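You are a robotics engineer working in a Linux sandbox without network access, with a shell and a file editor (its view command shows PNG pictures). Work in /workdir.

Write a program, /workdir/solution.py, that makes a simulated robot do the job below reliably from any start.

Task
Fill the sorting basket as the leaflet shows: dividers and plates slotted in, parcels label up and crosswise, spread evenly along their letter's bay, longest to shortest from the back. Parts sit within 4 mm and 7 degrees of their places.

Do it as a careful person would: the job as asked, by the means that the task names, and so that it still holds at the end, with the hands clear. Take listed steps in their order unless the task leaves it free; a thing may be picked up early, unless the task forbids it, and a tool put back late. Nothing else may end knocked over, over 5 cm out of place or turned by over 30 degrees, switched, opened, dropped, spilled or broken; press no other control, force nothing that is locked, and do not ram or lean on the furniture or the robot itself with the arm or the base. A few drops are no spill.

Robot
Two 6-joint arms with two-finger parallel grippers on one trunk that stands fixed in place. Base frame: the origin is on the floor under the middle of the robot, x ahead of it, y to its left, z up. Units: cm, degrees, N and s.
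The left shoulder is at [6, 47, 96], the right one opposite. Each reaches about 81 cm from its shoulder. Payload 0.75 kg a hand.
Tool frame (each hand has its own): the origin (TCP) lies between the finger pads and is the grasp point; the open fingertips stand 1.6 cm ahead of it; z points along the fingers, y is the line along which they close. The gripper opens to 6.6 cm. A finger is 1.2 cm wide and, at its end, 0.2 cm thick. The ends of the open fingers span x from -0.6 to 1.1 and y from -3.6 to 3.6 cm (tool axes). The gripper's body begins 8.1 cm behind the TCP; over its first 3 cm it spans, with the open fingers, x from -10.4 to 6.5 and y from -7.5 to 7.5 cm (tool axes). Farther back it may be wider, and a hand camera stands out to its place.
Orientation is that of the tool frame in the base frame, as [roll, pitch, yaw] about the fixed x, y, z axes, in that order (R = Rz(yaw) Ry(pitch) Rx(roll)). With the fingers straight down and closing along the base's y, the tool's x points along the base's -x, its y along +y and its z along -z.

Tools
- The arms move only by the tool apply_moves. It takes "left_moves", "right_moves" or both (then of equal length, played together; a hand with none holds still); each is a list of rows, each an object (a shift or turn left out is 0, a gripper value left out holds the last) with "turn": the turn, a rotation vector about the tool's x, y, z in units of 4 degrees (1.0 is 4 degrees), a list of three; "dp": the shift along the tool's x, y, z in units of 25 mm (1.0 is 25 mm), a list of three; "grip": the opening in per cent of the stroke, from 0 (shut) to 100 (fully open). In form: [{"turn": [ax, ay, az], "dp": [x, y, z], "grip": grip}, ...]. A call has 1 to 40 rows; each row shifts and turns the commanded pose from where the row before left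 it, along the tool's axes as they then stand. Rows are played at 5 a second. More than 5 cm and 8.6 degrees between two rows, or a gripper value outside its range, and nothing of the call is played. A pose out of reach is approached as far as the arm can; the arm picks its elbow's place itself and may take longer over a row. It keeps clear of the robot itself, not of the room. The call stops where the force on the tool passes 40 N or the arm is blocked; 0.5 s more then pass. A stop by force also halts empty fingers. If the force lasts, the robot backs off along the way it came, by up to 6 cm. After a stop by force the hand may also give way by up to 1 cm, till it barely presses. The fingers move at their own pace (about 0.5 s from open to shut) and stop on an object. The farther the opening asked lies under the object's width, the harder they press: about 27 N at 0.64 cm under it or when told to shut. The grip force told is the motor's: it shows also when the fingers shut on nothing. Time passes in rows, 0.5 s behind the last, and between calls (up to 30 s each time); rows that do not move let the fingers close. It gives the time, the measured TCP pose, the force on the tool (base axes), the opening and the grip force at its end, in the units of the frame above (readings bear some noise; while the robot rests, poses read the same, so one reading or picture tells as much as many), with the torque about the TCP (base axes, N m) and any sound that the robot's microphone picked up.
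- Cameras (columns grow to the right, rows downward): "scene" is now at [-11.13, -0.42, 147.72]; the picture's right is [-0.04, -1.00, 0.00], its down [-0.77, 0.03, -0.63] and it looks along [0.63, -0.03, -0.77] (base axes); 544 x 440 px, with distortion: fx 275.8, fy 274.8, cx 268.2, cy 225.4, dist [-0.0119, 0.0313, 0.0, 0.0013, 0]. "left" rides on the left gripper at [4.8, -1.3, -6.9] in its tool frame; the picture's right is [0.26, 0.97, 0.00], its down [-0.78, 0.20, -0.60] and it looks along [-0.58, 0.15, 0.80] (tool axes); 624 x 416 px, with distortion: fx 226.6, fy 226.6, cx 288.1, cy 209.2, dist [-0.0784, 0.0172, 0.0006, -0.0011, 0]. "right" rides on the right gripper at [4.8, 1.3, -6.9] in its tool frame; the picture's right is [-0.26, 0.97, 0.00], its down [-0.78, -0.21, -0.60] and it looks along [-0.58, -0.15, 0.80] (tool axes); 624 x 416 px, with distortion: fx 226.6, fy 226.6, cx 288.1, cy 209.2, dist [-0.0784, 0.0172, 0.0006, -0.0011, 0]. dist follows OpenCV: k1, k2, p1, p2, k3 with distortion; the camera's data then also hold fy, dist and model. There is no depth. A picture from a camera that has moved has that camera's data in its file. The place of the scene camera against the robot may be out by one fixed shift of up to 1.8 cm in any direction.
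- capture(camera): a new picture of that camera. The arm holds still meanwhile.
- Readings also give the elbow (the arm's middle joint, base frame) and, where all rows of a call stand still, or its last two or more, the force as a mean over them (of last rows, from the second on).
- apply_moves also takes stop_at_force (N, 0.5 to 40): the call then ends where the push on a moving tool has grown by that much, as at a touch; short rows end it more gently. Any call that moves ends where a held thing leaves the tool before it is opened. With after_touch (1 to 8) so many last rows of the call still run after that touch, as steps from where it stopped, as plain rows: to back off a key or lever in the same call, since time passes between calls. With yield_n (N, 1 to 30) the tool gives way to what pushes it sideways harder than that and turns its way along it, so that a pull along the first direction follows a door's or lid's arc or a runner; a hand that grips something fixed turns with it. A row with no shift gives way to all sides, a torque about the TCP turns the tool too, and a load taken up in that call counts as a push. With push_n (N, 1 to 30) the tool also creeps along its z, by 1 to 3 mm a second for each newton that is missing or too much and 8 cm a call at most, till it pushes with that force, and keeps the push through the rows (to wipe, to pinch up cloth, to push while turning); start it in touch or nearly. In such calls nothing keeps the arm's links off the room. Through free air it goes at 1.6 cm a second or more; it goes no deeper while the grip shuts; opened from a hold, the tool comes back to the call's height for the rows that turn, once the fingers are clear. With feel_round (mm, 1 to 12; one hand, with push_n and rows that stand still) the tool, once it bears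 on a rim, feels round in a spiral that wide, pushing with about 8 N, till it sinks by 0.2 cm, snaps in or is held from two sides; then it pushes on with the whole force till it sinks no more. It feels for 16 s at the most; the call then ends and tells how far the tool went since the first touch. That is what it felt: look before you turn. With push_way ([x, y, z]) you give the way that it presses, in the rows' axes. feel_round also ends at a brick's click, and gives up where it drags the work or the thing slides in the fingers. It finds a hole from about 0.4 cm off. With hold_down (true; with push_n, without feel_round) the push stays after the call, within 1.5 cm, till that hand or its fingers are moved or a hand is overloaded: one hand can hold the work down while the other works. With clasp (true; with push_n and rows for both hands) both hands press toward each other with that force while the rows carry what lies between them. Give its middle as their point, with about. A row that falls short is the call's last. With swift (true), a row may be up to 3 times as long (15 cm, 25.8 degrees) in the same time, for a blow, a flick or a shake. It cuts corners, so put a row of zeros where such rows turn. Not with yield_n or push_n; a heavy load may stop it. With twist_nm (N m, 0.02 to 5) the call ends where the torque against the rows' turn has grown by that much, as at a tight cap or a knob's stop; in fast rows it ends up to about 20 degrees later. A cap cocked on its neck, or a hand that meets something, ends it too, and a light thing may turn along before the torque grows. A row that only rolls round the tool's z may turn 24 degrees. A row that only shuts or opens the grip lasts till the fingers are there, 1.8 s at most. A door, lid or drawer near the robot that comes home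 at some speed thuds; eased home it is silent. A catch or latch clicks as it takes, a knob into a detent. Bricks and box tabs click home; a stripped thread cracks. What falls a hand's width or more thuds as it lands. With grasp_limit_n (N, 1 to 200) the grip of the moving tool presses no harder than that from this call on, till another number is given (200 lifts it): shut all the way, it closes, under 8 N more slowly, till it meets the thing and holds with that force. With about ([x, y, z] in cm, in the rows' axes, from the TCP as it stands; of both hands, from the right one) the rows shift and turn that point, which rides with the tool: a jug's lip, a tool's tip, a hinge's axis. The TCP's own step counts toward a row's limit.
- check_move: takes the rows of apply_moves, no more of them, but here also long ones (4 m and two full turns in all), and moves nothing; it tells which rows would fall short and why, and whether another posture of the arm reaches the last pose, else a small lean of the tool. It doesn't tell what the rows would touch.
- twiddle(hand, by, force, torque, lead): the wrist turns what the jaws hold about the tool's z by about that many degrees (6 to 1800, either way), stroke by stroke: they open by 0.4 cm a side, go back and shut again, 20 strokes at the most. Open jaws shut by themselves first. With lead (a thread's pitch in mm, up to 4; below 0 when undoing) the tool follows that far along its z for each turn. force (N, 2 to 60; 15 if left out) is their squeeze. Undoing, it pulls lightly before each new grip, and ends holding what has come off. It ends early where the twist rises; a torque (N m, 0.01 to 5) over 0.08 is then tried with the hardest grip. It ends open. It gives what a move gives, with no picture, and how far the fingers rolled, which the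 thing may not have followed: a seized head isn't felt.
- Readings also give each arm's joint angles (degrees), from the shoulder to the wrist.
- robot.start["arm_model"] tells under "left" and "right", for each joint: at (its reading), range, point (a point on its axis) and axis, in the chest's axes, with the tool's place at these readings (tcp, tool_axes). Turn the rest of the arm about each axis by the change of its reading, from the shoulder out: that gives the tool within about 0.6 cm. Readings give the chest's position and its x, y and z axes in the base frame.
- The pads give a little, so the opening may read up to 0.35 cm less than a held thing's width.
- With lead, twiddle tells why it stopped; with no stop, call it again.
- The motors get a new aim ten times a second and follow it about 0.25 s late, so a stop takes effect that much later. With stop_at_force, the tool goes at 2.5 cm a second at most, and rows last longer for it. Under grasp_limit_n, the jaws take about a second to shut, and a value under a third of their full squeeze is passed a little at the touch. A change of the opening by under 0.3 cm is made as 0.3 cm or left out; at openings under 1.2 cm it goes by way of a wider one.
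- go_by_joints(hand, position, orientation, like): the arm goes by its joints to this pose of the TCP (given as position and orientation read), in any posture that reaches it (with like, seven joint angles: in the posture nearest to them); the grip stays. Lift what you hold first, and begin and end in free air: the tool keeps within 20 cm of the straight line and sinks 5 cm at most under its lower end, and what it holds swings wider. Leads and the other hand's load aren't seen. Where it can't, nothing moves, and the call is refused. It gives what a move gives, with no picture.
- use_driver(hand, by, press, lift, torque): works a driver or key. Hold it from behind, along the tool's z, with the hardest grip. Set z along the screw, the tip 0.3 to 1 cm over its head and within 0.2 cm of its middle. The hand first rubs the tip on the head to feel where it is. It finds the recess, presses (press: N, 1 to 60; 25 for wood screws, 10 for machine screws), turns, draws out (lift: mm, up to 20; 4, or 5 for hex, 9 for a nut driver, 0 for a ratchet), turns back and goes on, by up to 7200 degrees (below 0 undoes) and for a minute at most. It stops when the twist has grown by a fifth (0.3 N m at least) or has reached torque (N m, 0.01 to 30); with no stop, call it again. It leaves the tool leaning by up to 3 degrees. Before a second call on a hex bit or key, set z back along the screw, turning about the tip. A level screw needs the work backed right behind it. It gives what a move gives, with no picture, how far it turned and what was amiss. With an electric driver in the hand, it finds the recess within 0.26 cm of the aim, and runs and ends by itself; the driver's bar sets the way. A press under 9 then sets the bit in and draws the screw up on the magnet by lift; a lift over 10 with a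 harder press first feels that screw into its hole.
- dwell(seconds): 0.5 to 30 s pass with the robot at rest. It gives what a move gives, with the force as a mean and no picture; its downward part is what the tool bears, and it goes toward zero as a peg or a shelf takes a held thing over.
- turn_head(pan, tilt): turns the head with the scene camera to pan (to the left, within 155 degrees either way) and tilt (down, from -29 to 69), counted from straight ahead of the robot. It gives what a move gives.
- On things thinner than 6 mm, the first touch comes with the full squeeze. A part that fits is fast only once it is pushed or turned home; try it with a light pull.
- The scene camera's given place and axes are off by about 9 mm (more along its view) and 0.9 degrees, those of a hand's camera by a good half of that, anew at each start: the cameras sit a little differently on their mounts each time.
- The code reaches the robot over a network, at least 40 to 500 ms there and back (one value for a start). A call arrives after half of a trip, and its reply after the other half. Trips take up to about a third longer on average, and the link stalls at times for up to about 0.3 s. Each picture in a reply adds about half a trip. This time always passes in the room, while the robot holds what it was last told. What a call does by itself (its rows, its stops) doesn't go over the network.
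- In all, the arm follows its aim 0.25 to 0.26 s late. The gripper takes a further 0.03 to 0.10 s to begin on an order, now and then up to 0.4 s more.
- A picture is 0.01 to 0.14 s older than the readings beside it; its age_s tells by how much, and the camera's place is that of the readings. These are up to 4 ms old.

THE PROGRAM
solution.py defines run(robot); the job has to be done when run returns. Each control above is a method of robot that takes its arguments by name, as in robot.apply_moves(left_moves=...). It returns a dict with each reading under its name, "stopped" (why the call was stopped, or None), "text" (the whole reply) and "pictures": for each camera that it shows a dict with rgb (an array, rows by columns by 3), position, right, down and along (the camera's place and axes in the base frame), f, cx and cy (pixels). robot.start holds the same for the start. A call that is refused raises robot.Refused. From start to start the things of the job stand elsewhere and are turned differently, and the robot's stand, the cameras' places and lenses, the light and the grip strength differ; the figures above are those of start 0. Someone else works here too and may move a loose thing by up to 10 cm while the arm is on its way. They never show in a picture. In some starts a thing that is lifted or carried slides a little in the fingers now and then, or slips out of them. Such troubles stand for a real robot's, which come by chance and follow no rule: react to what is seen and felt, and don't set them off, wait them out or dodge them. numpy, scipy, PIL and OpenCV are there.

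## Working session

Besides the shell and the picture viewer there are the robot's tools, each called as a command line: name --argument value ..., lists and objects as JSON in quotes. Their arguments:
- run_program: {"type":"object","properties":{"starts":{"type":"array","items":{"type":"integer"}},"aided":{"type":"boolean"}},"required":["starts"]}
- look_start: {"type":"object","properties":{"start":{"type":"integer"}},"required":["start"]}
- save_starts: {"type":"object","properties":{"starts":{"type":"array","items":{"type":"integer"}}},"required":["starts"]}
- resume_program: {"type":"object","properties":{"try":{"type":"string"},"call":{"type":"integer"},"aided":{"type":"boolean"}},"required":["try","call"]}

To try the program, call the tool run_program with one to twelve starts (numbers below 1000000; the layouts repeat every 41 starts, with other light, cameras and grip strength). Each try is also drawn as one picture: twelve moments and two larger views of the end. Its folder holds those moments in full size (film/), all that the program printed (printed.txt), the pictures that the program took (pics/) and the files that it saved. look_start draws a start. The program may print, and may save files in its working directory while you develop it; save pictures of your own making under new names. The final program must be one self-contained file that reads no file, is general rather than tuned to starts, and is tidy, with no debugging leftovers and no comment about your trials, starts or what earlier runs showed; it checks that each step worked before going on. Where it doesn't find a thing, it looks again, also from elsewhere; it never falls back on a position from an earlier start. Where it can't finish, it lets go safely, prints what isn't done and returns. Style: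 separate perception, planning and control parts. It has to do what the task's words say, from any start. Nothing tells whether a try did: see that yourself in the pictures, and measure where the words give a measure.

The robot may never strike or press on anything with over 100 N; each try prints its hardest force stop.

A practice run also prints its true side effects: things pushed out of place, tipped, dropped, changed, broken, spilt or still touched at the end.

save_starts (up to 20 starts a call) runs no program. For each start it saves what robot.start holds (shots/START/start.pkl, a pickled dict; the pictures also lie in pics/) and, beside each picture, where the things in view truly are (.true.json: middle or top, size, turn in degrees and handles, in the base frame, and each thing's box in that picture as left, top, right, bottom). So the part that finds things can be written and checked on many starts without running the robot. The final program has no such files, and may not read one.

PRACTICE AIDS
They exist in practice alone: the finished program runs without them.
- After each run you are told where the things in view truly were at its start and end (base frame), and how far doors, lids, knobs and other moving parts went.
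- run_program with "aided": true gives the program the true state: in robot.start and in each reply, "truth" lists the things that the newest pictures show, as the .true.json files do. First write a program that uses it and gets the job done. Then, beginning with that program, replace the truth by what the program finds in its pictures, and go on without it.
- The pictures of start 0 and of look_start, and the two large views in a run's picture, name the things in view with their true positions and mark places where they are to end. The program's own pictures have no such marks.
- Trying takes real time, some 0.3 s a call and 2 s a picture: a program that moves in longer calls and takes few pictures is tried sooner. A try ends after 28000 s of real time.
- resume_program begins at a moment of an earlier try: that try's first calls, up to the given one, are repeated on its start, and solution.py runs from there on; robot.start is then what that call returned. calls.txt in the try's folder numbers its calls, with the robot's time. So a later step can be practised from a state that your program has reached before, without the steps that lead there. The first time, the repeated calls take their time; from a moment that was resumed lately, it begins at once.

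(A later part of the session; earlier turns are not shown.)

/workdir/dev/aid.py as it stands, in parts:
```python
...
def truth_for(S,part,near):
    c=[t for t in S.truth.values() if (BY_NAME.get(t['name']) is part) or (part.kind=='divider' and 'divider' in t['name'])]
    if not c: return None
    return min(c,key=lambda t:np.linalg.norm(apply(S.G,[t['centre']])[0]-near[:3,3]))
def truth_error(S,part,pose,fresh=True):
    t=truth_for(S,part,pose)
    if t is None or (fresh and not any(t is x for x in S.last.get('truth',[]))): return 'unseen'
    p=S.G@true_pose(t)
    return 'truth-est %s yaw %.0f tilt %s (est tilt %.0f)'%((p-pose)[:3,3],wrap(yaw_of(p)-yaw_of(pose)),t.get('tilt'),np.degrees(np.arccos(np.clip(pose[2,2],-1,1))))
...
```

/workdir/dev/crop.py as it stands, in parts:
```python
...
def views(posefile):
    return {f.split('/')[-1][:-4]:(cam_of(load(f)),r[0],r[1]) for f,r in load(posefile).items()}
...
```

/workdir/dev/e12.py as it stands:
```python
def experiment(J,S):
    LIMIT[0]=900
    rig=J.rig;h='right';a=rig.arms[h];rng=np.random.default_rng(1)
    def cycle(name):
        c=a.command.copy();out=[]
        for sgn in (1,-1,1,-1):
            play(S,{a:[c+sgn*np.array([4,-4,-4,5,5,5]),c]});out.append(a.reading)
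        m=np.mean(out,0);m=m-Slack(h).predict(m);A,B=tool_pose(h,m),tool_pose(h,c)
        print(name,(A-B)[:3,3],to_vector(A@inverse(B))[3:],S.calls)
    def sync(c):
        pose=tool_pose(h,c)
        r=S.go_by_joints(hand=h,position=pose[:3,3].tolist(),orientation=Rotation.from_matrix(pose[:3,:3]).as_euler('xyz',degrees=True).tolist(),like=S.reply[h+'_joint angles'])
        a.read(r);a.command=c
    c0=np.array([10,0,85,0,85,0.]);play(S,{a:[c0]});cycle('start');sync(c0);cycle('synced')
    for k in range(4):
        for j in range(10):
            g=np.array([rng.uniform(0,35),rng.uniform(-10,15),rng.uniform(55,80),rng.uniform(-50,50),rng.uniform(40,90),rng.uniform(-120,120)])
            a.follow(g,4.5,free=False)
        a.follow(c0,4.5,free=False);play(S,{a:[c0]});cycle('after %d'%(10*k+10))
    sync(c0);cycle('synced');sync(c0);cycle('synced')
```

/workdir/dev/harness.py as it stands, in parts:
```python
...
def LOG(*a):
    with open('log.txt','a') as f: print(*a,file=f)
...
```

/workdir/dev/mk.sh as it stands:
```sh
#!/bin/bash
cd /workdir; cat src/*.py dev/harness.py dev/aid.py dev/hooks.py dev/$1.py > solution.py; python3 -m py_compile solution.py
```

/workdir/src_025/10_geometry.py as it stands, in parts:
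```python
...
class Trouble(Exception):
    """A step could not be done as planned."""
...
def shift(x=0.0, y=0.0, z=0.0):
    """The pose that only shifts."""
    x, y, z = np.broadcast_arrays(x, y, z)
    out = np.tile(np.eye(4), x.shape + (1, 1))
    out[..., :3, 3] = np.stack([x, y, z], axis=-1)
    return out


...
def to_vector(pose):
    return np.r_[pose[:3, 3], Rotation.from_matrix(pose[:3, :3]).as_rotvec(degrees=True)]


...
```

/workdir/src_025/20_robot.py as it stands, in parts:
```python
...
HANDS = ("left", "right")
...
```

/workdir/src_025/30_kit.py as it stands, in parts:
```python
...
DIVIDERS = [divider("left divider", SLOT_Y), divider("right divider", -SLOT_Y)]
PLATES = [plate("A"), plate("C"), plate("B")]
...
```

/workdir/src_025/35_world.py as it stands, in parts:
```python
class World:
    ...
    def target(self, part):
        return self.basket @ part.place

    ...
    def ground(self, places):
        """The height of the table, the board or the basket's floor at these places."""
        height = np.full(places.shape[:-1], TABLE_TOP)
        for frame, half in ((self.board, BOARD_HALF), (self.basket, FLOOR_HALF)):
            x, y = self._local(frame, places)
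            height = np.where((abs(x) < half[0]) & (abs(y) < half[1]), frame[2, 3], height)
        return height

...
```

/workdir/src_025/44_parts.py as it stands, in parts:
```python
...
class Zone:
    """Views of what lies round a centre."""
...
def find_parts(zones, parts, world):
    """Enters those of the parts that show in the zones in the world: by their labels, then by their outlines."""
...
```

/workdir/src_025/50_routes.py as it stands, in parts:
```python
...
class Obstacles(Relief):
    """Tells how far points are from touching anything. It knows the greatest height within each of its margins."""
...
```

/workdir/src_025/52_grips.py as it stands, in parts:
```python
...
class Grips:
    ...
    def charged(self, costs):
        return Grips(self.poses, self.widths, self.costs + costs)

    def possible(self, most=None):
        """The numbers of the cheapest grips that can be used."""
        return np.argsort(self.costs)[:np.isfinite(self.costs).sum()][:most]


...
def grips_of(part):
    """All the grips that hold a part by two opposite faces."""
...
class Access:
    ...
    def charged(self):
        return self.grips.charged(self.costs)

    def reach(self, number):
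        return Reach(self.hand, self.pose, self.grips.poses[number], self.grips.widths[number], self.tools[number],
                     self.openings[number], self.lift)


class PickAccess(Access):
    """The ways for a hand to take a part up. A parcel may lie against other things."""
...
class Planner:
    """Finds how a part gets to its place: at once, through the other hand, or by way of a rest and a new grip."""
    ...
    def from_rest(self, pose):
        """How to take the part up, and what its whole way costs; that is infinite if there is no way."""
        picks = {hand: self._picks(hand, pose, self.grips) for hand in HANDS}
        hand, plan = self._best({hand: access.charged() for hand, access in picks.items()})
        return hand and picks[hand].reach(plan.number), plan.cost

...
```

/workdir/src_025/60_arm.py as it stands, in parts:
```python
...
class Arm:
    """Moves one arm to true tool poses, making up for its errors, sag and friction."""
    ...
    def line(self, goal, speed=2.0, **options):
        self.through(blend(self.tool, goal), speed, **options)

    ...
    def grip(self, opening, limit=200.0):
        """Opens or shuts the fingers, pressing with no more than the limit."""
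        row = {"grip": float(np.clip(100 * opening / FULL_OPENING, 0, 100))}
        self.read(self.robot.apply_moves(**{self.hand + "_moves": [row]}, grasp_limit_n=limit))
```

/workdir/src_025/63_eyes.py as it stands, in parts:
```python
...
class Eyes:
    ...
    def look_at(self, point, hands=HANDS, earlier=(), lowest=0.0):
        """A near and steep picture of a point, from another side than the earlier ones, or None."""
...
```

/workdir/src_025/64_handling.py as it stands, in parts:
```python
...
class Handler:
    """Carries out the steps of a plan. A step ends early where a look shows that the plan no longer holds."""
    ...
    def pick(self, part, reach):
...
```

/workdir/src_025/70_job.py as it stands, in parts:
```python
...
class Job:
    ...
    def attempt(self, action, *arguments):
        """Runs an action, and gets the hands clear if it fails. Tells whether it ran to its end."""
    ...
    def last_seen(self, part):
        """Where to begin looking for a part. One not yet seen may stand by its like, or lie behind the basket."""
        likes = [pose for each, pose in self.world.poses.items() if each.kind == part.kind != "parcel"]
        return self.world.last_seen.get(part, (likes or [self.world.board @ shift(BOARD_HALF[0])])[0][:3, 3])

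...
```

```bash
cd /workdir && grep -v "both\|  basket\|sinks\|grip \|offer\|confirm\|RELOC" runs/025_start14/log.txt | sed -n '18,140p' | cut -c1-130
```

```text
 pass handover to left at [ 33.28   0.   101.  ]
 put left axis y pad [-1.01  0.    1.7 ] lean 30 tip 0 at [55.3  10.57 89.8 ]
  tilt -16
  seated [-0.22  0.12 -0.01 -0.15 -0.05  0.14] right
  v55 RESULT plate A +0 [0. 0. 0. 0.] truth-est [-0.01  0.    0.  ] yaw -0 tilt 0 (est tilt 0)
plate C t=432 real 517 call 199 v56
 pick right axis y pad [0.  0.  1.3] lean 30 tip 0 at [ 59.64 -26.07  78.55]
 put right axis y pad [0.04 0.   1.24] lean 30 tip 0 at [ 55.52 -11.79  89.8 ]
  tilt 16
  seated [ 0.07  0.08 -0.08  0.07  0.21 -0.07] left
  v60 RESULT plate C +0 [0. 0. 0. 0.] truth-est [0.07 0.1  0.  ] yaw 0 tilt 0 (est tilt 0)
plate B t=486 real 567 call 229 v61
 pick right axis y pad [1.  0.  0.7] lean 40 tip 0 at [ 64.27 -26.05  78.55]
 pass handover to left at [ 33.24   0.   101.  ]
 put left axis y pad [-0.98  0.    1.7 ] lean 50 tip 0 at [55.34 -0.68 89.8 ]
  tilt 0
  seated [-0.08  0.19  0.28  0.46 -0.31  0.03] right
  v67 RESULT plate B +0 [-0.  0.  0.  0.] truth-est [ 0.04 -0.03  0.  ] yaw 1 tilt 0 (est tilt 0)
thick parcel t=554 real 631 call 266 v68
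 pick left axis y pad [0. 0. 0.] lean 0 tip 0 at [53.69 38.96 77.8 ]
 put left axis y pad [0.04 0.   0.02] lean 0 tip 19 at [49.17 10.37 78.2 ]
  v71 RESULT thick parcel +0 [-0.12 -0.14  0.    2.74] truth-est [-0.   -0.07 -0.  ] yaw -0 tilt 0 (est tilt 0)
flat parcel t=582 real 654 call 280 v72
 pick right axis y pad [-2.1  0.  -0.4] lean 0 tip 0 at [ 45.69 -26.56  76.76]
 pass handover to left at [ 40.46   6.   107.  ]
 pass handover to left at [ 40.46   0.   107.  ]
 pass handover to left at [ 40.46   0.   107.  ]
 put left axis y pad [-0.68  0.    0.46] lean 10 tip 13 at [42.16 10.35 77.15]
  v81 RESULT flat parcel +0 [-0.13  0.03 -0.    1.35] truth-est [ 0.03 -0.06 -0.05] yaw 0 tilt 0 (est tilt 0)
tiny parcel t=680 real 740 call 320 v82
 pick left axis y pad [0.  0.  0.4] lean 0 tip 7 at [62.68 27.53 76.7 ]
 put left axis y pad [0.02 0.   0.52] lean 0 tip 13 at [31.01 10.41 77.1 ]
  v85 RESULT tiny parcel +0 [-0.16 -0.24  0.01 -1.12] truth-est [ 0.04  0.01 -0.01] yaw -0 tilt 0 (est tilt 0)
 drag left axis y pad [0.7 0.  0.4] lean 0 tip 16 at [30.78 10.54 77.11]
  v87 RESULT tiny parcel +0 [-0.02 -0.13  0.    0.48] truth-est [ 0.05 -0.08 -0.  ] yaw -1 tilt 0 (est tilt 0)
roll parcel t=725 real 776 call 351 v88
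 pick left axis y pad [0.  0.  0.4] lean 0 tip 0 at [36.27 27.86 77.  ]
 put left axis y pad [-0.04  0.    0.35] lean 0 tip 0 at [36.19 10.39 77.4 ]
  v91 RESULT roll parcel +0 [ 0.23 -0.03  0.   -0.28] truth-est [ 0.07 -0.08 -0.  ] yaw -0 tilt 0 (est tilt 0)
 drag left axis y pad [0.  0.  0.4] lean 0 tip 0 at [36.14 10.17 77.4 ]
  v93 RESULT roll parcel +0 [-0.04 -0.08  0.   -0.13] truth-est [ 0.01 -0.04 -0.  ] yaw 1 tilt 0 (est tilt 0)
long parcel t=773 real 817 call 379 v94
 pick left axis y pad [-0.7  0.   0. ] lean 0 tip 0 at [36.2  38.85 77.3 ]
 pass handover to right at [ 40.47   0.   101.  ]
 pass handover to right at [ 40.47   0.   101.  ]
 put right axis y pad [-2.11  0.    0.41] lean 10 tip 13 at [48.37 -0.79 77.7 ]
  v101 RESULT long parcel +0 [-0.   -0.01  0.    0.21] truth-est [ 0.05 -0.01 -0.  ] yaw 0 tilt 0 (est tilt 0)
short parcel t=844 real 879 call 413 v102
 pick left axis y pad [0.  0.  0.4] lean 10 tip 0 at [54.03 28.24 77.1 ]
 put left axis y pad [-0.05  0.    0.54] lean 10 tip 0 at [40.44 -0.78 77.5 ]
  v105 RESULT short parcel +0 [-0.07  0.03 -0.    0.82] truth-est [ 0.06 -0.06  0.  ] yaw -0 tilt 0 (est tilt 0)
slim parcel t=880 real 907 call 434 v106
 pick left axis y pad [0.  0.  0.4] lean 0 tip 0 at [44.88 39.89 76.8 ]
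 put left axis y pad [-0.06  0.    0.55] lean 0 tip 13 at [32.56 -0.77 77.2 ]
  v109 RESULT slim parcel +0 [ 0.17  0.08 -0.    0.09] truth-est [ 0.08 -0.07  0.  ] yaw -1 tilt 0 (est tilt 0)
wide parcel t=914 real 936 call 454 v110
 pick right axis y pad [-2.1  0.   0.4] lean 10 tip 0 at [ 36.7  -26.66  77.1 ]
 put right axis y pad [-2.07  0.    0.43] lean 10 tip 13 at [ 48.42 -11.98  77.5 ]
  v113 RESULT wide parcel +0 [ 0.18 -0.07 -0.01  1.24] truth-est [ 0.06 -0.1   0.01] yaw 0 tilt 0 (est tilt 0)
square parcel t=949 real 962 call 470 v114
 pick left axis y pad [1.4 0.  0. ] lean 0 tip 0 at [45.04 28.88 77.41]
  v117 RESULT square parcel +3 None 
  SEARCH square parcel [45.04 28.88 77.41] t=971 real 978 call 479 v118
  SEARCHED [ 51.06  21.64  77.4    6.91 179.87  -0.  ] truth-est [-0.43 -0.62  0.  ] yaw 93 tilt 180 (est tilt 180) t=992 real 994
slide to [-14.97  -4.12] t=992 real 999 call 489 v123
 pick left axis y pad [-2.1  0.  -0.4] lean 10 tip 0 at [51.06 21.64 77.4 ]
  MISS 4.9 6.03
  EXC Trouble('the fingers missed the square parcel')
  TROUBLE t=1069 real 1068 call 535 v138 NoneType: None

  SEARCH square parcel [51.17 21.63 77.4 ] t=1081 real 1076 call 541 v141
  SEARCHED [  50.45   21.36   77.4  -125.96 -128.58    0.  ] truth-est [ 0.08 -0.05  0.  ] yaw 179 tilt 180 (est tilt 180) t=1092 
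 pick left axis y pad [2.1 0.  0. ] lean 0 tip 0 at [50.45 21.36 77.4 ]
 pass handover to right at [ 36.15   0.   107.  ]
 pass handover to right at [ 29.15   0.   107.  ]
 put right axis y pad [1.33 0.   0.33] lean 10 tip 0 at [ 36.02 -14.13  77.8 ]
  v151 RESULT square parcel +0 [0.12 0.08 0.   0.92] truth-est [ 0.06 -0.   -0.  ] yaw 1 tilt 0 (est tilt 0)
stubby parcel t=1173 real 1161 call 581 v152
 pick left axis x pad [-0.  0.  0.] lean 10 tip 0 at [65.3 36.1 77.2]
 put left axis x pad [ 0.   -0.08  0.13] lean 10 tip 0 at [43.75 31.36 77.2 ]
  v155 RESULT stubby parcel +0 [ -45.61   15.39   -0.41 -178.87] truth-est [ 0.01 -0.04  0.01] yaw 1 tilt 0 (est tilt 0)
 pick left axis y pad [1.4 0.  0.4] lean 60 tip 0 at [43.73 31.4  77.19]
 pass handover to right at [ 36.25   0.   101.  ]
 put right axis y pad [-0.66  0.    0.52] lean 9 tip 13 at [ 28.18 -14.15  77.6 ]
  v161 RESULT stubby parcel +0 [-0.03 -0.05 -0.   -0.4 ] truth-est [ 0.03 -0.11  0.  ] yaw -0 tilt 0 (est tilt 0)
review t=1282 real 1291 call 632 v162
  v164 RESULT left divider +0 [0. 0. 0. 0.] truth-est [  0.28 -11.19  -0.  ] yaw 1 tilt 0 (est tilt 0)
  v165 RESULT right divider +1 [-0.  0.  0.  0.] truth-est [ 0.25 -0.04 -0.  ] yaw 0 tilt 0 (est tilt 0)
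  v167 RESULT plate A +2 [ 0. -0.  0.  0.] truth-est [ 0.02 -0.07  0.  ] yaw -1 tilt 0 (est tilt 0)
  v168 RESULT plate C +1 [0. 0. 0. 0.] truth-est [ 0.09 -0.2   0.  ] yaw -1 tilt 0 (est tilt 0)
  v168 RESULT plate B +0 [0. 0. 0. 0.] truth-est [ 0.13 -0.17  0.  ] yaw 0 tilt 0 (est tilt 0)
  v169 RESULT thick parcel +1 [-0.11  0.01  0.04  2.82] truth-est [ 0.05 -0.01 -0.04] yaw -0 tilt 0 (est tilt 0)
  v169 RESULT flat parcel +0 [-0.11  0.17  0.    0.96] truth-est [ 0.1  -0.07 -0.05] yaw -0 tilt 0 (est tilt 0)
  v170 RESULT tiny parcel +1 [-0.06 -0.05  0.    0.27] truth-est [ 0.07 -0.04 -0.  ] yaw -1 tilt 0 (est tilt 0)
  v170 RESULT roll parcel +0 [-0.05  0.04  0.   -0.12] truth-est [ 0.   -0.08 -0.  ] yaw 1 tilt 0 (est tilt 0)
  v170 RESULT long parcel +0 [-0.05  0.12  0.02  0.39] truth-est [ 0.01 -0.03 -0.02] yaw 0 tilt 0 (est tilt 0)
  v170 RESULT short parcel +0 [-0.09  0.14  0.    0.67] truth-est [ 0.02 -0.02 -0.  ] yaw -0 tilt 0 (est tilt 0)
  v171 RESULT slim parcel +1 [ 0.16  0.14 -0.    0.21] truth-est [-0. -0.  0.] yaw -1 tilt 0 (est tilt 0)
  v173 RESULT wide parcel +2 [ 0.14  0.12 -0.01  1.2 ] truth-est [ 0.03 -0.12  0.01] yaw 0 tilt 0 (est tilt 0)
  v173 RESULT square parcel +0 [0.12 0.1  0.   1.  ] truth-est [ 0.05 -0.09 -0.  ] yaw 0 tilt 0 (est tilt 0)
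  v173 RESULT stubby parcel +0 [-0.04 -0.04 -0.   -0.71] truth-est [ 0.   -0.11  0.  ] yaw 0 tilt 0 (est tilt 0)
slide to [0. 0.] t=1338 real 1345 call 656 v174
review t=1398 real 1424 call 695 v188
  v189 RESULT left divider +0 [0. 0. 0. 0.] truth-est [  0.37 -11.28  -0.  ] yaw -0 tilt 0 (est tilt 0)
  v189 RESULT right divider +0 [0. 0. 0. 0.] truth-est [ 0.25 -0.14 -0.  ] yaw -0 tilt 0 (est tilt 0)
  v190 RESULT plate A +1 [0. 0. 0. 0.] truth-est [-0.03 -0.    0.  ] yaw -0 tilt 0 (est tilt 0)
  v191 RESULT plate C +1 [0. 0. 0. 0.] truth-est [ 0.03 -0.04  0.  ] yaw -0 tilt 0 (est tilt 0)
  v191 RESULT plate B +0 [0. 0. 0. 0.] truth-est [-0.05 -0.01  0.  ] yaw -0 tilt 0 (est tilt 0)
  v191 RESULT thick parcel +0 [-0.25  0.2   0.04  2.46] truth-est [ 0.08 -0.03 -0.04] yaw 0 tilt 0 (est tilt 0)
  v192 RESULT thick parcel +1 [-0.27  0.2   0.04  2.41] truth-est [ 0.09 -0.05 -0.04] yaw 1 tilt 0 (est tilt 1)
  v192 RESULT flat parcel +0 [-0.21  0.38  0.01  1.05] truth-est [ 0.02 -0.08 -0.06] yaw -0 tilt 0 (est tilt 0)
  v193 RESULT flat parcel +1 [-0.2   0.38  0.01  1.36] truth-est [ 0.03 -0.09 -0.06] yaw -0 tilt 0 (est tilt 0)
  v193 RESULT tiny parcel +0 [-0.1  -0.04  0.01  1.  ] truth-est [ 0.01 -0.06 -0.01] yaw -0 tilt 0 (est tilt 0)
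  v193 RESULT roll parcel +0 [-0.12  0.13  0.01  0.16] truth-est [ 0.06 -0.09 -0.01] yaw -0 tilt 0 (est tilt 0)
  v194 RESULT long parcel +1 [-0.16  0.4   0.02  0.14] truth-est [ 0.06 -0.07 -0.02] yaw -0 tilt 0 (est tilt 0)
  v195 RESULT long parcel +1 [-0.17  0.4   0.02  0.15] truth-est [ 0.07 -0.08 -0.02] yaw -0 tilt 0 (est tilt 0)
  v195 RESULT short parcel +0 [-0.18  0.36  0.01  0.53] truth-est [ 0.04 -0.08 -0.01] yaw 0 tilt 0 (est tilt 0)
  v196 RESULT short parcel +1 [-0.15  0.36  0.01  0.76] truth-est [ 0.04 -0.08 -0.01] yaw 0 tilt 0 (est tilt 0)
  v196 RESULT slim parcel +0 [ 0.13  0.25 -0.    0.79] truth-est [ 0.02 -0.08  0.  ] yaw -1 tilt 0 (est tilt 0)
  v197 RESULT wide parcel +1 [-0.01  0.48 -0.    1.86] truth-est [ 0.09 -0.03  0.  ] yaw 0 tilt 0 (est tilt 0)
  v198 RESULT wide parcel +1 [-0.03  0.48  0.    1.88] truth-est [ 0.08 -0.05 -0.  ] yaw 0 tilt 0 (est tilt 0)
  v198 RESULT square parcel +0 [0.02 0.44 0.01 1.12] truth-est [ 0.02 -0.08 -0.01] yaw 1 tilt 0 (est tilt 0)
  v199 RESULT square parcel +1 [0.02 0.45 0.02 1.14] truth-est [ 0.02 -0.12 -0.02] yaw 1 tilt 0 (est tilt 0)
```

```bash
cd /workdir && cat tmp/tr.py; cat dev/harness.py | head -60; sed -n '/^slide to \[0. 0.\]/,/^review/p' runs/025_start14/log.txt | head -40 | cut -c1-150
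```

```text
exec(open('/workdir/dev/lib.py').read())
d=sys.argv[1];T={};last=None
for r in views_of('runs/'+d):
    now={t['name']:t for t in r['truth'] or [] if 'divider' not in t['name']}
    T.update(now)
    if 'sorting basket' not in now: continue
    b=now['sorting basket'];B=flat_pose(*b['centre'][:2],BASKET_FLOOR,b['yaw']+90)
    row={p.name[:5]:(inverse(B)@true_pose(now[p.name])-p.place)[:2,3] for p in PARCELS if p.name in now}
    row={k:v for k,v in row.items() if abs(v).max()<2.5}
    last=last or {}
    if any(k not in last or abs(v-last[k]).max()>.25 for k,v in row.items()) or r["tag"] in ("slide","end","relocate"):
        print(r['n'],r['tag'][:14],b['centre'][:2],b['yaw'],' '.join('%s %.1f,%.1f'%(k,*v) for k,v in row.items()));last.update(row)

# ---- dev harness
import pickle, time, traceback
np.set_printoptions(precision=2,suppress=True,linewidth=220)
T0=time.time();LIMIT=[4200]
def LOG(*a):
    with open('log.txt','a') as f: print(*a,file=f)
DOWN=np.diag([-1.,1,-1,1])
class Spy:
    """records every picture with the truth"""
    def __init__(s,robot): s.r=robot;s.start=robot.start;s.n=0;s.truth={};s.note('',robot.start);s.calls=0;s.tag='';s.rig=None;s.t=0
    def note(s,cam,r):
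        for t in r.get('truth',[]):
            k=t['name']
            if 'divider' in k:
                old=[q for q in s.truth if 'divider' in q]
                k=min(old,key=lambda q:np.linalg.norm(np.subtract(s.truth[q]['centre'],t['centre']))) if len(old)==2 else 'divider%d'%len(old)
            s.truth[k]=t
    def __getattr__(s,k):
        f=getattr(s.r,k)
        if k=='Refused': return f
        def g(**a):
            if time.time()-T0>LIMIT[0]: LIMIT[0]=1e9;raise TimeoutError('dev limit')
            s.calls+=1;r=f(**a);s.t=r.get('time_s',s.t)
            if r.get('stopped'): LOG('  STOP',s.calls,r['stopped'])
            if k=='apply_moves':
                s.reply=r
                odd=[l for l in r['text'].split('\n') if not l.startswith(('left_','right_','time_s','chest','head'))]
                with open('trace.txt','a') as t: print(s.calls,'%.1f'%s.t,s.tag,{q:len(v) if isinstance(v,list) else v for q,v in a.items()},odd,file=t)
            if k=='capture':
                cam=a['camera'];s.note(cam,r);s.last=r;rig=s.rig;d=dict(pic=r['pictures'][cam],cam=cam,truth=r.get('truth'),tag=s.tag,call=s.calls)
                if rig is not None and rig.world is not None:
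                    w=rig.world
                    d.update(opening={h:rig.arms[h].opening for h in HANDS},tools={h:rig.arms[h].tool for h in HANDS},errors={h:m.errors for h,m in rig.calibration.models.items()},told_mount={h:m.told_mount for h,m in rig.calibration.models.items()},basket=w.basket,home=w.home,
                        poses={p.name:q for p,q in w.poses.items()},stands=list(w.stands),tints=dict(s.eyes.tints),held={h:v and (v.part.name,v.grip,v.width) for h,v in rig.held.items()})
                pickle.dump(d,open('v%03d.pkl'%s.n,'wb'));s.n+=1
            return r
        return g
slide to [0. 0.] t=1338 real 1345 call 656 v174
    basket [ 0.04 -0.08 -0.03] [-14.98  -4.42] -0.42
    basket [-0.05  0.09  0.  ] [-15.03  -4.33] -0.42
    both [-0.07  0.01  0.11] at [-3.67  0.11 -1.14] lead [[0.3, -0.5, 0.3], [0.5, -0.5, -0.8]] [1.41, 1.45]
    both [ 0.05 -0.04 -0.29] at [-1.03 -0.01 -0.5 ] lead [[0.2, -0.5, 0.2], [0.5, -0.6, -0.9]] [1.41, 1.45]
    both [-0.02  0.05  0.12] at [-0.37 -0.01 -0.02] lead [[0.3, -0.5, 0.1], [0.6, -0.6, -0.9]] [1.41, 1.46]
    both [-0.02 -0.01  0.09] at [-0.19  0.01  0.1 ] lead [[0.3, -0.5, 0.2], [0.6, -0.6, -0.9]] [1.41, 1.46]
    both [ 0.04  0.01 -0.06] at [-0.05  0.04  0.02] lead [[0.4, -0.5, 0.2], [0.6, -0.6, -0.9]] [1.41, 1.46]
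  RELOCATE t=1385 real 1414 call 690 v186
review t=1398 real 1424 call 695 v188
slide to [0. 0.] t=1866 real 1807 call 971 v260
    basket [ 0.03 -0.    0.16] [-10.81  -2.21] 0.01
    basket [-0.07  0.02 -0.38] [-10.88  -2.2 ] -0.37
    both [0.09 0.02 0.72] at [-3.52 -0.28 -1.12] lead [[0.1, -0.1, -0.2], [0.6, -0.2, -0.8]] [1.4, 1.44]
    both [-0.1  -0.08 -0.57] at [-1.19 -0.04 -0.58] lead [[0.1, -0.1, -0.2], [0.6, -0.3, -0.9]] [1.4, 1.45]
    both [ 0.   -0.02 -0.03] at [-0.47  0.08 -0.04] lead [[0.2, -0.2, -0.2], [0.7, -0.5, -0.9]] [1.4, 1.45]
    both [-0.02  0.01 -0.08] at [-0.19  0.06  0.2 ] lead [[0.3, -0.2, -0.3], [0.7, -0.5, -0.9]] [1.41, 1.45]
    both [ 0.04 -0.01 -0.11] at [-0.11  0.05  0.09] lead [[0.5, -0.2, -0.3], [0.7, -0.5, -0.9]] [1.41, 1.44]
    both [0.08 0.05 0.27] at [0.02 0.06 0.3 ] lead [[0.5, -0.2, -0.3], [0.8, -0.5, -0.9]] [1.41, 1.45]
    both [-0.11 -0.04 -0.14] at [-0.02  0.02  0.18] lead [[0.5, -0.1, -0.3], [0.6, -0.5, -1.0]] [1.41, 1.45]
  RELOCATE t=1913 real 1860 call 1012 v276
review t=1926 real 1868 call 1017 v278
```

```bash
cd /workdir && python3 tmp/tr.py 025_start14 | awk '$1>=172 && $1<=190' | cut -c1-200; echo; for s in 1 8 11 5; do echo $s; awk '/^slide to \[0. 0.\]/{f=1} f&&/RESULT.*parcel/&&n++<10{printf "%s ",$0}' runs/025_start$s/log.txt | sed 's/v[0-9]* RESULT //g; s/ parcel +.//g; s/truth-est[^)]*)//g; s/  */ /g' | cut -c1-420; done; sed -n '/^slide to \[0. 0.\]/,/^review/p' runs/025_start1/log.txt | head -8 | cut -c1-150; grep -A3 "^66[6-9] \|^67[0-9] " runs/025_start14/trace.txt | grep -v "^--" | cut -c1-150 | sed -n 1,30p
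```

```text
174 slide [36.2, -3.3] -90.0 thick 0.1,0.0 flat  0.3,0.0 tiny  0.1,0.1 roll  0.1,0.0 long  0.1,0.0 short 0.1,0.1 slim  0.1,-0.1 wide  0.0,-0.2 squar 0.0,-0.1 stubb -0.2,0.1
175 slide [36.2, -3.3] -90.0 thick 0.1,0.0 flat  0.3,0.0 tiny  0.1,0.1 roll  0.1,0.0 long  0.1,0.0 short 0.1,0.1 slim  0.1,-0.1 wide  0.0,-0.2 squar 0.0,-0.1 stubb -0.2,0.1
176 slide [47.6, 1.0] -91.0 thick 0.2,0.3 flat  0.4,0.3 tiny  -0.0,0.2 roll  0.2,0.2 long  0.4,0.2 short 0.3,0.3 slim  0.3,-0.0 wide  0.4,0.1 squar 0.4,0.1 stubb 0.2,0.1
177 slide [47.6, 1.0] -91.0 thick 0.2,0.3 flat  0.4,0.3 tiny  -0.0,0.2 roll  0.2,0.2 long  0.4,0.2 short 0.3,0.3 slim  0.3,-0.0 wide  0.4,0.1 squar 0.4,0.1 stubb 0.2,0.1
178 slide [50.2, 0.9] -90.0 thick 0.2,0.2 flat  0.4,0.2 tiny  -0.0,0.1 roll  0.2,0.1 long  0.3,0.2 short 0.3,0.2 slim  0.2,0.0 wide  0.3,0.1 squar 0.3,-0.0 stubb 0.1,0.2
179 slide [50.2, 0.9] -90.0 thick 0.2,0.2 flat  0.4,0.2 tiny  -0.0,0.2 roll  0.2,0.1 long  0.4,0.2 short 0.3,0.2 slim  0.2,0.0 wide  0.3,0.1 squar 0.3,-0.0 stubb 0.1,0.2
180 slide [50.9, 0.9] -90.0 thick 0.1,0.3 flat  0.3,0.2 tiny  -0.1,0.1 roll  0.1,0.1 long  0.3,0.2 short 0.3,0.2 slim  0.2,-0.1 wide  0.4,0.1 squar 0.4,-0.0 stubb 0.2,0.1
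181 slide [50.9, 0.9] -90.0 thick 0.1,0.3 flat  0.3,0.2 tiny  -0.1,0.1 roll  0.1,0.1 long  0.3,0.2 short 0.3,0.2 slim  0.2,-0.1 wide  0.4,0.1 squar 0.4,-0.0 stubb 0.2,0.1
182 slide [51.1, 0.9] -90.0 thick 0.1,0.3 flat  0.3,0.2 tiny  -0.1,0.1 roll  0.1,0.1 long  0.3,0.2 short 0.3,0.2 slim  0.2,-0.1 wide  0.4,0.1 squar 0.4,-0.0 stubb 0.2,0.1
183 slide [51.1, 0.9] -90.0 thick 0.2,0.3 flat  0.3,0.2 tiny  -0.1,0.1 roll  0.1,0.1 long  0.3,0.2 short 0.3,0.2 slim  0.2,-0.1 wide  0.4,0.1 squar 0.4,-0.0 stubb 0.2,0.1
184 slide [51.2, 0.9] -90.0 thick 0.2,0.3 flat  0.3,0.2 tiny  -0.1,0.1 roll  0.1,0.1 long  0.4,0.2 short 0.3,0.2 slim  0.2,-0.1 wide  0.4,0.1 squar 0.4,-0.0 stubb 0.2,0.1
185 slide [51.2, 0.9] -90.0 thick 0.2,0.3 flat  0.4,0.2 tiny  -0.1,0.1 roll  0.1,0.1 long  0.4,0.2 short 0.3,0.2 slim  0.2,-0.1 wide  0.4,0.1 squar 0.4,-0.0 stubb 0.2,0.1
187 relocate [51.2, 0.9] -90.0 thick 0.2,0.3 flat  0.3,0.2 tiny  -0.1,0.1 roll  0.1,0.1 long  0.4,0.2 short 0.3,0.2 slim  0.2,-0.1 wide  0.5,0.1 squar 0.4,-0.0 stubb 0.2,0.1
189 relocate [51.2, 0.9] -90.0 thick 0.2,0.3 flat  0.3,0.2 tiny  -0.1,0.1 roll  0.1,0.1 long  0.4,0.2 short 0.3,0.2 slim  0.2,-0.1 wide  0.5,0.1 squar 0.4,-0.0 stubb 0.2,0.1

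1
 thick [-0.1 0.08 -0.01 -0.42] flat [-0.09 -0.02 0.01 0.24] tiny [-0.03 -0.16 0.01 0.38] roll [ 0.06 -0.07 0.01 -0.44] long [ 0.15 0. 0.02 -0.84] short [ 0.05 0.08 0. -0.04] slim [-0.05 -0.12 -0. 0.76] wide [ 0.16 -0. -0. -1.4 ] square [-0.01 -0.2 0.02 -0.66] stubby [-0.15 -0.12 0.02 0.66] 
8
 thick [ 0.01 0.09 -0.01 0.56] flat [-0.18 0.02 0.01 0.75] tiny [-0.19 0.01 0.01 -1.74] roll [ 0.18 0.04 0. -0.44] long [ 0.08 0.05 0.02 -0.1 ] short [ 0.02 -0.06 0. 0.38] slim [ 0.14 0.06 -0. 0.18] wide [ 0.13 0.09 0.03 -0.75] square [0.01 0.07 0.01 0.27] stubby [ 0.01 -0.11 0. 1.66] 
11
 thick [-0.18 0.06 -0.01 0.36] flat [-0.11 0.02 0.01 0.43] tiny [-0.1 -0.09 0.01 -1.07] roll [ 0.11 -0.05 0.01 -0.24] long [-0.05 0.02 0. -0.33] short [ 0.05 -0.11 0.01 0.18] slim [0.14 0.09 0.01 0.07] wide [-0.04 -0.12 0.04 0.02] square [ 0.04 -0. 0.02 0.14] stubby [ 0.03 -0.06 0.02 0.28] 
5
 thick [-0. -0.12 -0.02 -0.19] flat [ 0.07 -0.05 -0.01 0.65] tiny [-0.14 -0.14 0.02 2.4 ] roll [ 0.01 -0.02 0.01 -0.24] long [-0.09 0.1 0. 0.32] short [-0.11 -0.09 0.01 0.88] slim [ 0.09 -0. 0.01 0.03] wide [-0.07 0.04 0.04 0.68] square [0.06 0.03 0.01 1.03] stubby [ 0.13 -0.09 -0. -1.72] 
slide to [0. 0.] t=1226 real 1184 call 576 v134
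    basket [0.04 0.09 0.1 ] [-5.62  1.82] -0.16
    basket [ 0.01 -0.05  0.05] [-5.62  1.77] -0.11
    both [0.09 0.02 0.15] at [-2.41  0.34  0.87] lead [[0.8, 0.1, -0.7], [0.7, -0.7, -0.6]] [1.47, 1.41]
    both [0. 0. 0.] at [-0.94 -0.08  0.16] lead [[1.1, 0.3, -0.7], [0.8, -0.6, -0.6]] [1.47, 1.43]
    both [ 0.01  0.01 -0.01] at [-0.41 -0.13 -0.15] lead [[1.2, 0.4, -0.7], [1.0, -0.5, -0.6]] [1.47, 1.43]
    both [0.05 0.07 0.1 ] at [-0.05 -0.02 -0.2 ] lead [[1.1, 0.4, -0.8], [1.1, -0.5, -0.6]] [1.47, 1.43]
  RELOCATE t=1272 real 1249 call 606 v144
666 1361.3 slide {'left_moves': 1, 'grasp_limit_n': 200.0} ["left joints allow a turn about the tool's z of: [330.0, -10.0]"]
667 1362.3 slide {'right_moves': 1, 'grasp_limit_n': 200.0} ["right joints allow a turn about the tool's z of: [20.0, -320.0]"]
668 1368.1 slide {'left_moves': 26, 'right_moves': 26} ["left joints allow a turn about the tool's z of: [310.0, -30.0]", "right joints allow a turn a
    left cmd [ 50.2  20.   97.3   0.3  60.7 142.5] read-cmd [ 0.5  0.8  1.7 -0.6 -0.6 -0. ] lag [-0.32  0.49 -0.24] F [-4.3  4.7 -5.2] J [50.7, 20.8, 
    right cmd [ 52.6  24.4  93.2  -3.   63.3 140.9] read-cmd [ 0.9  0.4 -0.1  0.5  0.6  0.7] lag [-0.46  0.47  0.85] F [-7.1 -5.   8.5] J [53.5, 24.9,
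671 1370.5 slide {'left_moves': 6, 'right_moves': 6} ["left joints allow a turn about the tool's z of: [310.0, -30.0]", "right joints allow a turn abo
    left cmd [ 48.2  23.   92.4   0.3  62.6 141.6] read-cmd [ 0.4  0.8  1.7 -0.7 -0.6 -0.4] lag [-0.25  0.53 -0.23] F [-4.4  6.2 -5.5] J [48.6, 23.8, 
    right cmd [ 49.5  26.9  89.   -3.   65.  136.7] read-cmd [ 1.   0.5 -0.2  0.5  0.6  1.3] lag [-0.48  0.61  0.89] F [-7.5 -4.6  7.5] J [50.5, 27.4,
674 1372.1 slide {'left_moves': 2, 'right_moves': 2} ["left joints allow a turn about the tool's z of: [310.0, -30.0]", "right joints allow a turn abo
    left cmd [ 47.7  23.8  91.    0.3  63.2 141.7] read-cmd [ 0.5  0.8  1.6 -0.8 -0.4 -0.3] lag [-0.25  0.5  -0.12] F [-3.9  5.2 -5.8] J [48.2, 24.6, 
    right cmd [ 48.7  27.7  87.6  -3.1  65.6 135.4] read-cmd [1.  0.3 0.1 0.6 0.4 1.3] lag [-0.54  0.59  0.9 ] F [-8.3 -4.5  8.5] J [49.6, 28.0, 0.0, 
677 1373.4 slide {'left_moves': 1, 'right_moves': 1} ["left joints allow a turn about the tool's z of: [310.0, -30.0]", "right joints allow a turn abo
    left cmd [ 47.5  24.1  90.6   0.3  63.4 141.4] read-cmd [ 0.5  0.8  1.7 -0.8 -0.3 -0.3] lag [-0.31  0.52 -0.15] F [-4.5  6.2 -5.6] J [48.0, 24.9, 
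    right cmd [ 48.4  28.   87.1  -3.1  65.8 135.1] read-cmd [1.  0.3 0.1 0.7 0.4 1.3] lag [-0.6   0.62  0.9 ] F [-8.8 -5.4  8.4] J [49.4, 28.4, 0.0, 
680 1374.7 slide {'left_moves': 1, 'right_moves': 1} ["left joints allow a turn about the tool's z of: [310.0, -30.0]", "right joints allow a turn abo
```

```bash
cd /workdir && cat dev/e11.py; cat dev/aid.py; sed -n 1,60p src/20_robot.py
```

```text
def experiment(J,S):
    LIMIT[0]=2400
    any(J.attempt(J.prepare) for _ in range(3))
    for step in (DIVIDERS,PLATES):
        J.attempt(J.bring_basket_near)
        for p in step: J.bring(p)
    J.attempt(J.rig.park,*HANDS)
    print('undone',[p.name for p in J.undone() if p.kind!='parcel'])

# ---- dev: truth helpers
BY_NAME={p.name:p for p in PARTS};BY_NAME.update({'blue letter plate':PLATES[0],'green letter plate':PLATES[2],'yellow letter plate':PLATES[1]})
def true_pose(t):
    if 'divider' in t['name']: return flat_pose(*t['centre'],wrap(t['yaw']+90,180))
    return flat_pose(*t['centre'],t['yaw'])@turn('x',180 if t.get('tilt',0)>135 else 0)
def true_world(things,b=None):
    things=list(things)
    for t in things:
        if t['name']=='sorting basket': b=t['centre'][:2]
    w=World(flat_pose(*b,BASKET_FLOOR,0))
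    D=sorted([t for t in things if 'divider' in t['name']],key=lambda t:-t['centre'][1])
    for p,t in list(zip(DIVIDERS,D))+[(BY_NAME[t['name']],t) for t in things if t['name'] in BY_NAME]:
        w.poses[p]=true_pose(t)
        if p.kind!='parcel': w.stands+=stands_of(p,w.poses[p])
    return w
def gauge(home,b): return home@inverse(flat_pose(b[0],b[1],BASKET_FLOOR,0))
def guarded(f):
    def run(robot):
        try: f(robot)
        except Exception: LOG(traceback.format_exc()[-1500:])
    return run
def seed_world(S,w):
    T=S.truth;b=T['sorting basket']['centre'][:2];S.G=gauge(w.home,b);tw=true_world(T.values(),b)
    w.poses={p:S.G@q for p,q in tw.poses.items()};w.stands=[(S.G@q,h) for q,h in tw.stands]
def truth_for(S,part,near):
    c=[t for t in S.truth.values() if (BY_NAME.get(t['name']) is part) or (part.kind=='divider' and 'divider' in t['name'])]
    if not c: return None
    return min(c,key=lambda t:np.linalg.norm(apply(S.G,[t['centre']])[0]-near[:3,3]))
def truth_error(S,part,pose,fresh=True):
    t=truth_for(S,part,pose)
    if t is None or (fresh and not any(t is x for x in S.last.get('truth',[]))): return 'unseen'
    p=S.G@true_pose(t)
    return 'truth-est %s yaw %.0f tilt %s (est tilt %.0f)'%((p-pose)[:3,3],wrap(yaw_of(p)-yaw_of(pose)),t.get('tilt'),np.degrees(np.arccos(np.clip(pose[2,2],-1,1))))
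class TrueEyes:
    def __init__(s,rig,S): s.rig,s.S=rig,S
    def floor(s,v):
        w=s.rig.world;f=sight_floor(v,w.basket,1.5)
        if f is None: return 'no floor'
        B=v.pose@inverse(f.camera);mid=shift(*f.middle);e=to_vector(inverse(w.basket@mid)@B@mid)
        if f.holes>80 and abs(e[:2]).max()<.4: w.move_basket(w.basket@mid@flat_pose(e[0],e[1],0,e[5])@inverse(mid))
        return 'floor %d lead %.0f %s'%(f.holes,f.lead,e)
    def confirm(s,part,hand):
        s.S.tag='confirm '+part.name;v=s.rig.picture(hand);w=s.rig.world
        p=s.S.G@true_pose(truth_for(s.S,part,w.poses[part]))
        if abs(wrap(yaw_of(p)-yaw_of(w.poses[part])))>150: p=p@turn('z',180)
        w.poses[part]=p;return p
    def check_grip(s,hand):
        h=s.rig.held[hand];s.S.tag='grip '+h.part.name;v=s.rig.picture(hand)
        LOG('  v%d grip'%(s.S.n-1),truth_error(s.S,h.part,v.tool@inverse(h.grip)),s.floor(v))
    def check_offer(s,giver):
        h=s.rig.held[giver];s.S.tag='offer '+h.part.name;v=s.rig.picture(other(giver))
        LOG('  v%d offer'%(s.S.n-1),truth_error(s.S,h.part,s.rig.arms[giver].tool@inverse(h.grip)))
    def result(s,part,hand):
        s.S.tag='result '+part.name;s.rig.open(hand);v=s.rig.picture(hand);f=s.floor(v);w=s.rig.world
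        LOG('  v%d RESULT'%(s.S.n-1),truth_error(s.S,part,w.poses[part]),f)
def describe(st):
    if isinstance(st,Handover): return 'handover to %s at %s'%(st.hand,st.pose[:3,3])
    G=st.pose@st.grip
    return '%s axis %s pad %s lean %.0f tip %.0f at %s'%(st.hand,'xyz'[np.argmax(abs(st.grip[:3,1]))],apply(st.grip,[PAD])[0],np.degrees(np.arccos(np.clip(-G[2,2],-1,1))),difference(G,st.tool)[1],st.pose[:3,3])
# ======================================================================================================================
# Model of the robot
# ======================================================================================================================

HANDS = ("left", "right")
SIDE = {"left": 1, "right": -1}
SHOULDER = {hand: np.array([6.0, 47.0 * SIDE[hand], 96.0]) for hand in HANDS}
ELBOW_OFFSET, UPPER_ARM, FOREARM, WRIST_TO_TCP = 5.96, 30.0, 30.0, 19.98
JOINT_LOW = np.array([-100.0, -95.0, 27.0, -130.0, 12.0, -170.0])
JOINT_HIGH = np.array([100.0, 66.0, 160.0, 130.0, 120.0, 170.0])
JOINT_LEVER = np.array([1.0, 1.0, 0.6, 0.35, 0.35, 0.15])  # cm that the hand moves for one degree, roughly
LINK_MASSES = ((0.8, 1.6, 21.0), (0.79, 0.0, 10.6), (0.32, 0.0, 25.2), (0.41, 0.0, 4.6), (0.7, -2.0, 9.5))  # kg, x, z
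PLATFORM_FRONT, PLATFORM_TOP = 20.0, 84.0

FULL_OPENING, FINGERTIP = 6.6, 1.6
PAD = np.array([0.15, 0.0, 0.9])  # where the fingers press, in the tool frame
# Cross-sections of a finger: z, least x, greatest x, and how far its outside lies beyond half the opening.
FINGER = np.array([(-7.4, -2.6, 2.6, 3.1), (-5.0, -2.6, 2.6, 2.7), (-4.0, -2.3, 2.3, 2.55), (-3.0, -2.1, 2.0, 2.15),
                   (-2.0, -1.8, 1.9, 1.75), (-1.0, -1.3, 1.6, 1.35), (0.0, -0.75, 1.25, 0.85), (1.0, -0.5, 0.85, 0.4),
                   (1.6, -0.35, 0.7, 0.15)])
# The corners of a finger's front end as its camera sees them: x, how far beyond half the opening, z.
FINGER_END = np.array([(0.8, 0.03, 1.6), (0.8, 0.18, 1.6), (-0.23, 0.03, 1.6),
                       (1.48, 0.45, -2.0), (1.48, 2.0, -2.0), (-1.58, 0.45, -2.0)])


def other(hand):
    return HANDS[1 - HANDS.index(hand)]


def read_tool(reply, hand):
    """The tool pose as the robot reads it."""
    rotation = Rotation.from_euler("xyz", reply[hand + "_orientation"], degrees=True)
    return make_pose(rotation.as_matrix(), reply[hand + "_position"])


def link_frames(hand, joints):
    """The frames of the six links, each with its origin on its joint."""
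    q, sign = np.moveaxis(np.asarray(joints, float), -1, 0), -SIDE[hand]
    steps = (shift(*SHOULDER[hand]) @ turn("z", sign * q[0]), turn("y", q[1]),
             shift(ELBOW_OFFSET, 0, UPPER_ARM) @ turn("y", q[2]), shift(z=FOREARM) @ turn("z", sign * q[3]),
             turn("y", q[4]), turn("z", sign * q[5]))
    return list(itertools.accumulate(steps, np.matmul))


def tool_pose(hand, joints):
    return link_frames(hand, joints)[-1] @ shift(z=WRIST_TO_TCP)


def solve_joints(hand, tool, excess=0.001):
    """The joint angles for a tool pose, with the elbow up; not a number where it is out of reach by the excess."""
    wrist = tool[..., :3, 3] - WRIST_TO_TCP * tool[..., :3, 2] - SHOULDER[hand]
    upper, bend = np.hypot(ELBOW_OFFSET, UPPER_ARM), np.arctan2(ELBOW_OFFSET, UPPER_ARM)
    cosine = ((wrist ** 2).sum(axis=-1) - upper ** 2 - FOREARM ** 2) / (2 * upper * FOREARM)
    elbow = np.arccos(np.where(abs(cosine) < 1 + excess, np.clip(cosine, -1, 1), np.nan))
    waist = np.arctan2(wrist[..., 1], wrist[..., 0])
    shoulder = (np.arctan2(np.hypot(wrist[..., 0], wrist[..., 1]), wrist[..., 2]) - bend
                - np.arctan2(FOREARM * np.sin(elbow), upper + FOREARM * np.cos(elbow)))
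    rest = inverse(turn("z", np.degrees(waist)) @ turn("y", np.degrees(shoulder + elbow + bend))) @ tool
    sign = -SIDE[hand]
    return np.degrees(np.stack([sign * waist, shoulder, elbow + bend,
```

```bash
cd /workdir && cat > dev/drop.py <<'E'

# ---- dev: drop a part on purpose during its lift
def arm_drops(J,S,heights):
    """heights: part -> list of heights"""
    rig=J.rig;pick=Handler.pick
    def dropping(self,part,reach):
        if not heights.get(part): return pick(self,part,reach)
        pick_draw=Arm.draw_up
        def draw(arm,h):
            Arm.draw_up=pick_draw;start=arm.tool;H=heights[part].pop(0);ok=pick_draw(arm,min(h,H))
            arm.line(shift(-.17*max(H-{'parcel':2,'plate':4,'divider':8}[part.kind],0),0,H)@start,1.5)
            arm.grip(arm.opening+.5);LOG('  DROPPED',part.name,'%.1f'%H)
            arm.line(shift(z=2)@arm.tool,1.5)
            raise Trouble('dropped on purpose')
        Arm.draw_up=draw
        try: return pick(self,part,reach)
        finally: Arm.draw_up=pick_draw
    Handler.pick=dropping
def seed_of(S): return int(abs(S.start['left_position'][0])*1000+abs(S.start['right_position'][1])*77)
E
cat dev/drop.py > dev/e12.py; cat >> dev/e12.py <<'E'
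def experiment(J,S):
    LIMIT[0]=2400;rng=np.random.default_rng(seed_of(S))
    any(J.attempt(J.prepare) for _ in range(3))
    H={p:[rng.uniform(3,9)] for p in PLATES};H.update({p:[rng.uniform(3,12)] for p in DIVIDERS})
    arm_drops(J,S,H);w=J.world
    J.attempt(J.bring_basket_near)
    order=PLATES+DIVIDERS if rng.random()<.5 else DIVIDERS+PLATES
    for p in order:
        if p not in w.poses: continue
        LOG(p.name)
        for _ in range(3):
            if H[p] and p in w.poses:
                def go():
                    ob=Obstacles(w,p);A=PickAccess(ob,'right',p,w.poses[p],grips_of(p));r,c=Planner(w,p,w.target(p)).from_rest(w.poses[p])
                    n=A.charged().possible(1)
                    if r or len(n): J.handler.pick(p,r or A.reach(n[0]))
                J.attempt(go)
        if H[p]: continue
        near=w.last_seen[p];spot=np.r_[near[:2],w.ground(near)+3];views=[];S.tag='fallen '+p.name
        for _ in range(4):
            v=J.eyes.look_at(spot,earlier=views);views+=[v] if v else []
        t=truth_for(S,p,shift(*near));LOG('  FALLEN v%d'%(S.n-1),p.name,'from',near,'truth',t)
        try:
            find_parts([Zone(views[:3],spot,12.0)],[p],w)
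            LOG('   found',p in w.poses and to_vector(w.poses[p]),p in w.poses and truth_error(S,p,w.poses[p],False))
        except Exception: LOG(traceback.format_exc()[-500:])
    J.attempt(J.rig.park,*HANDS)
E
dev/mk.sh e12
```

```text
(no output)
```

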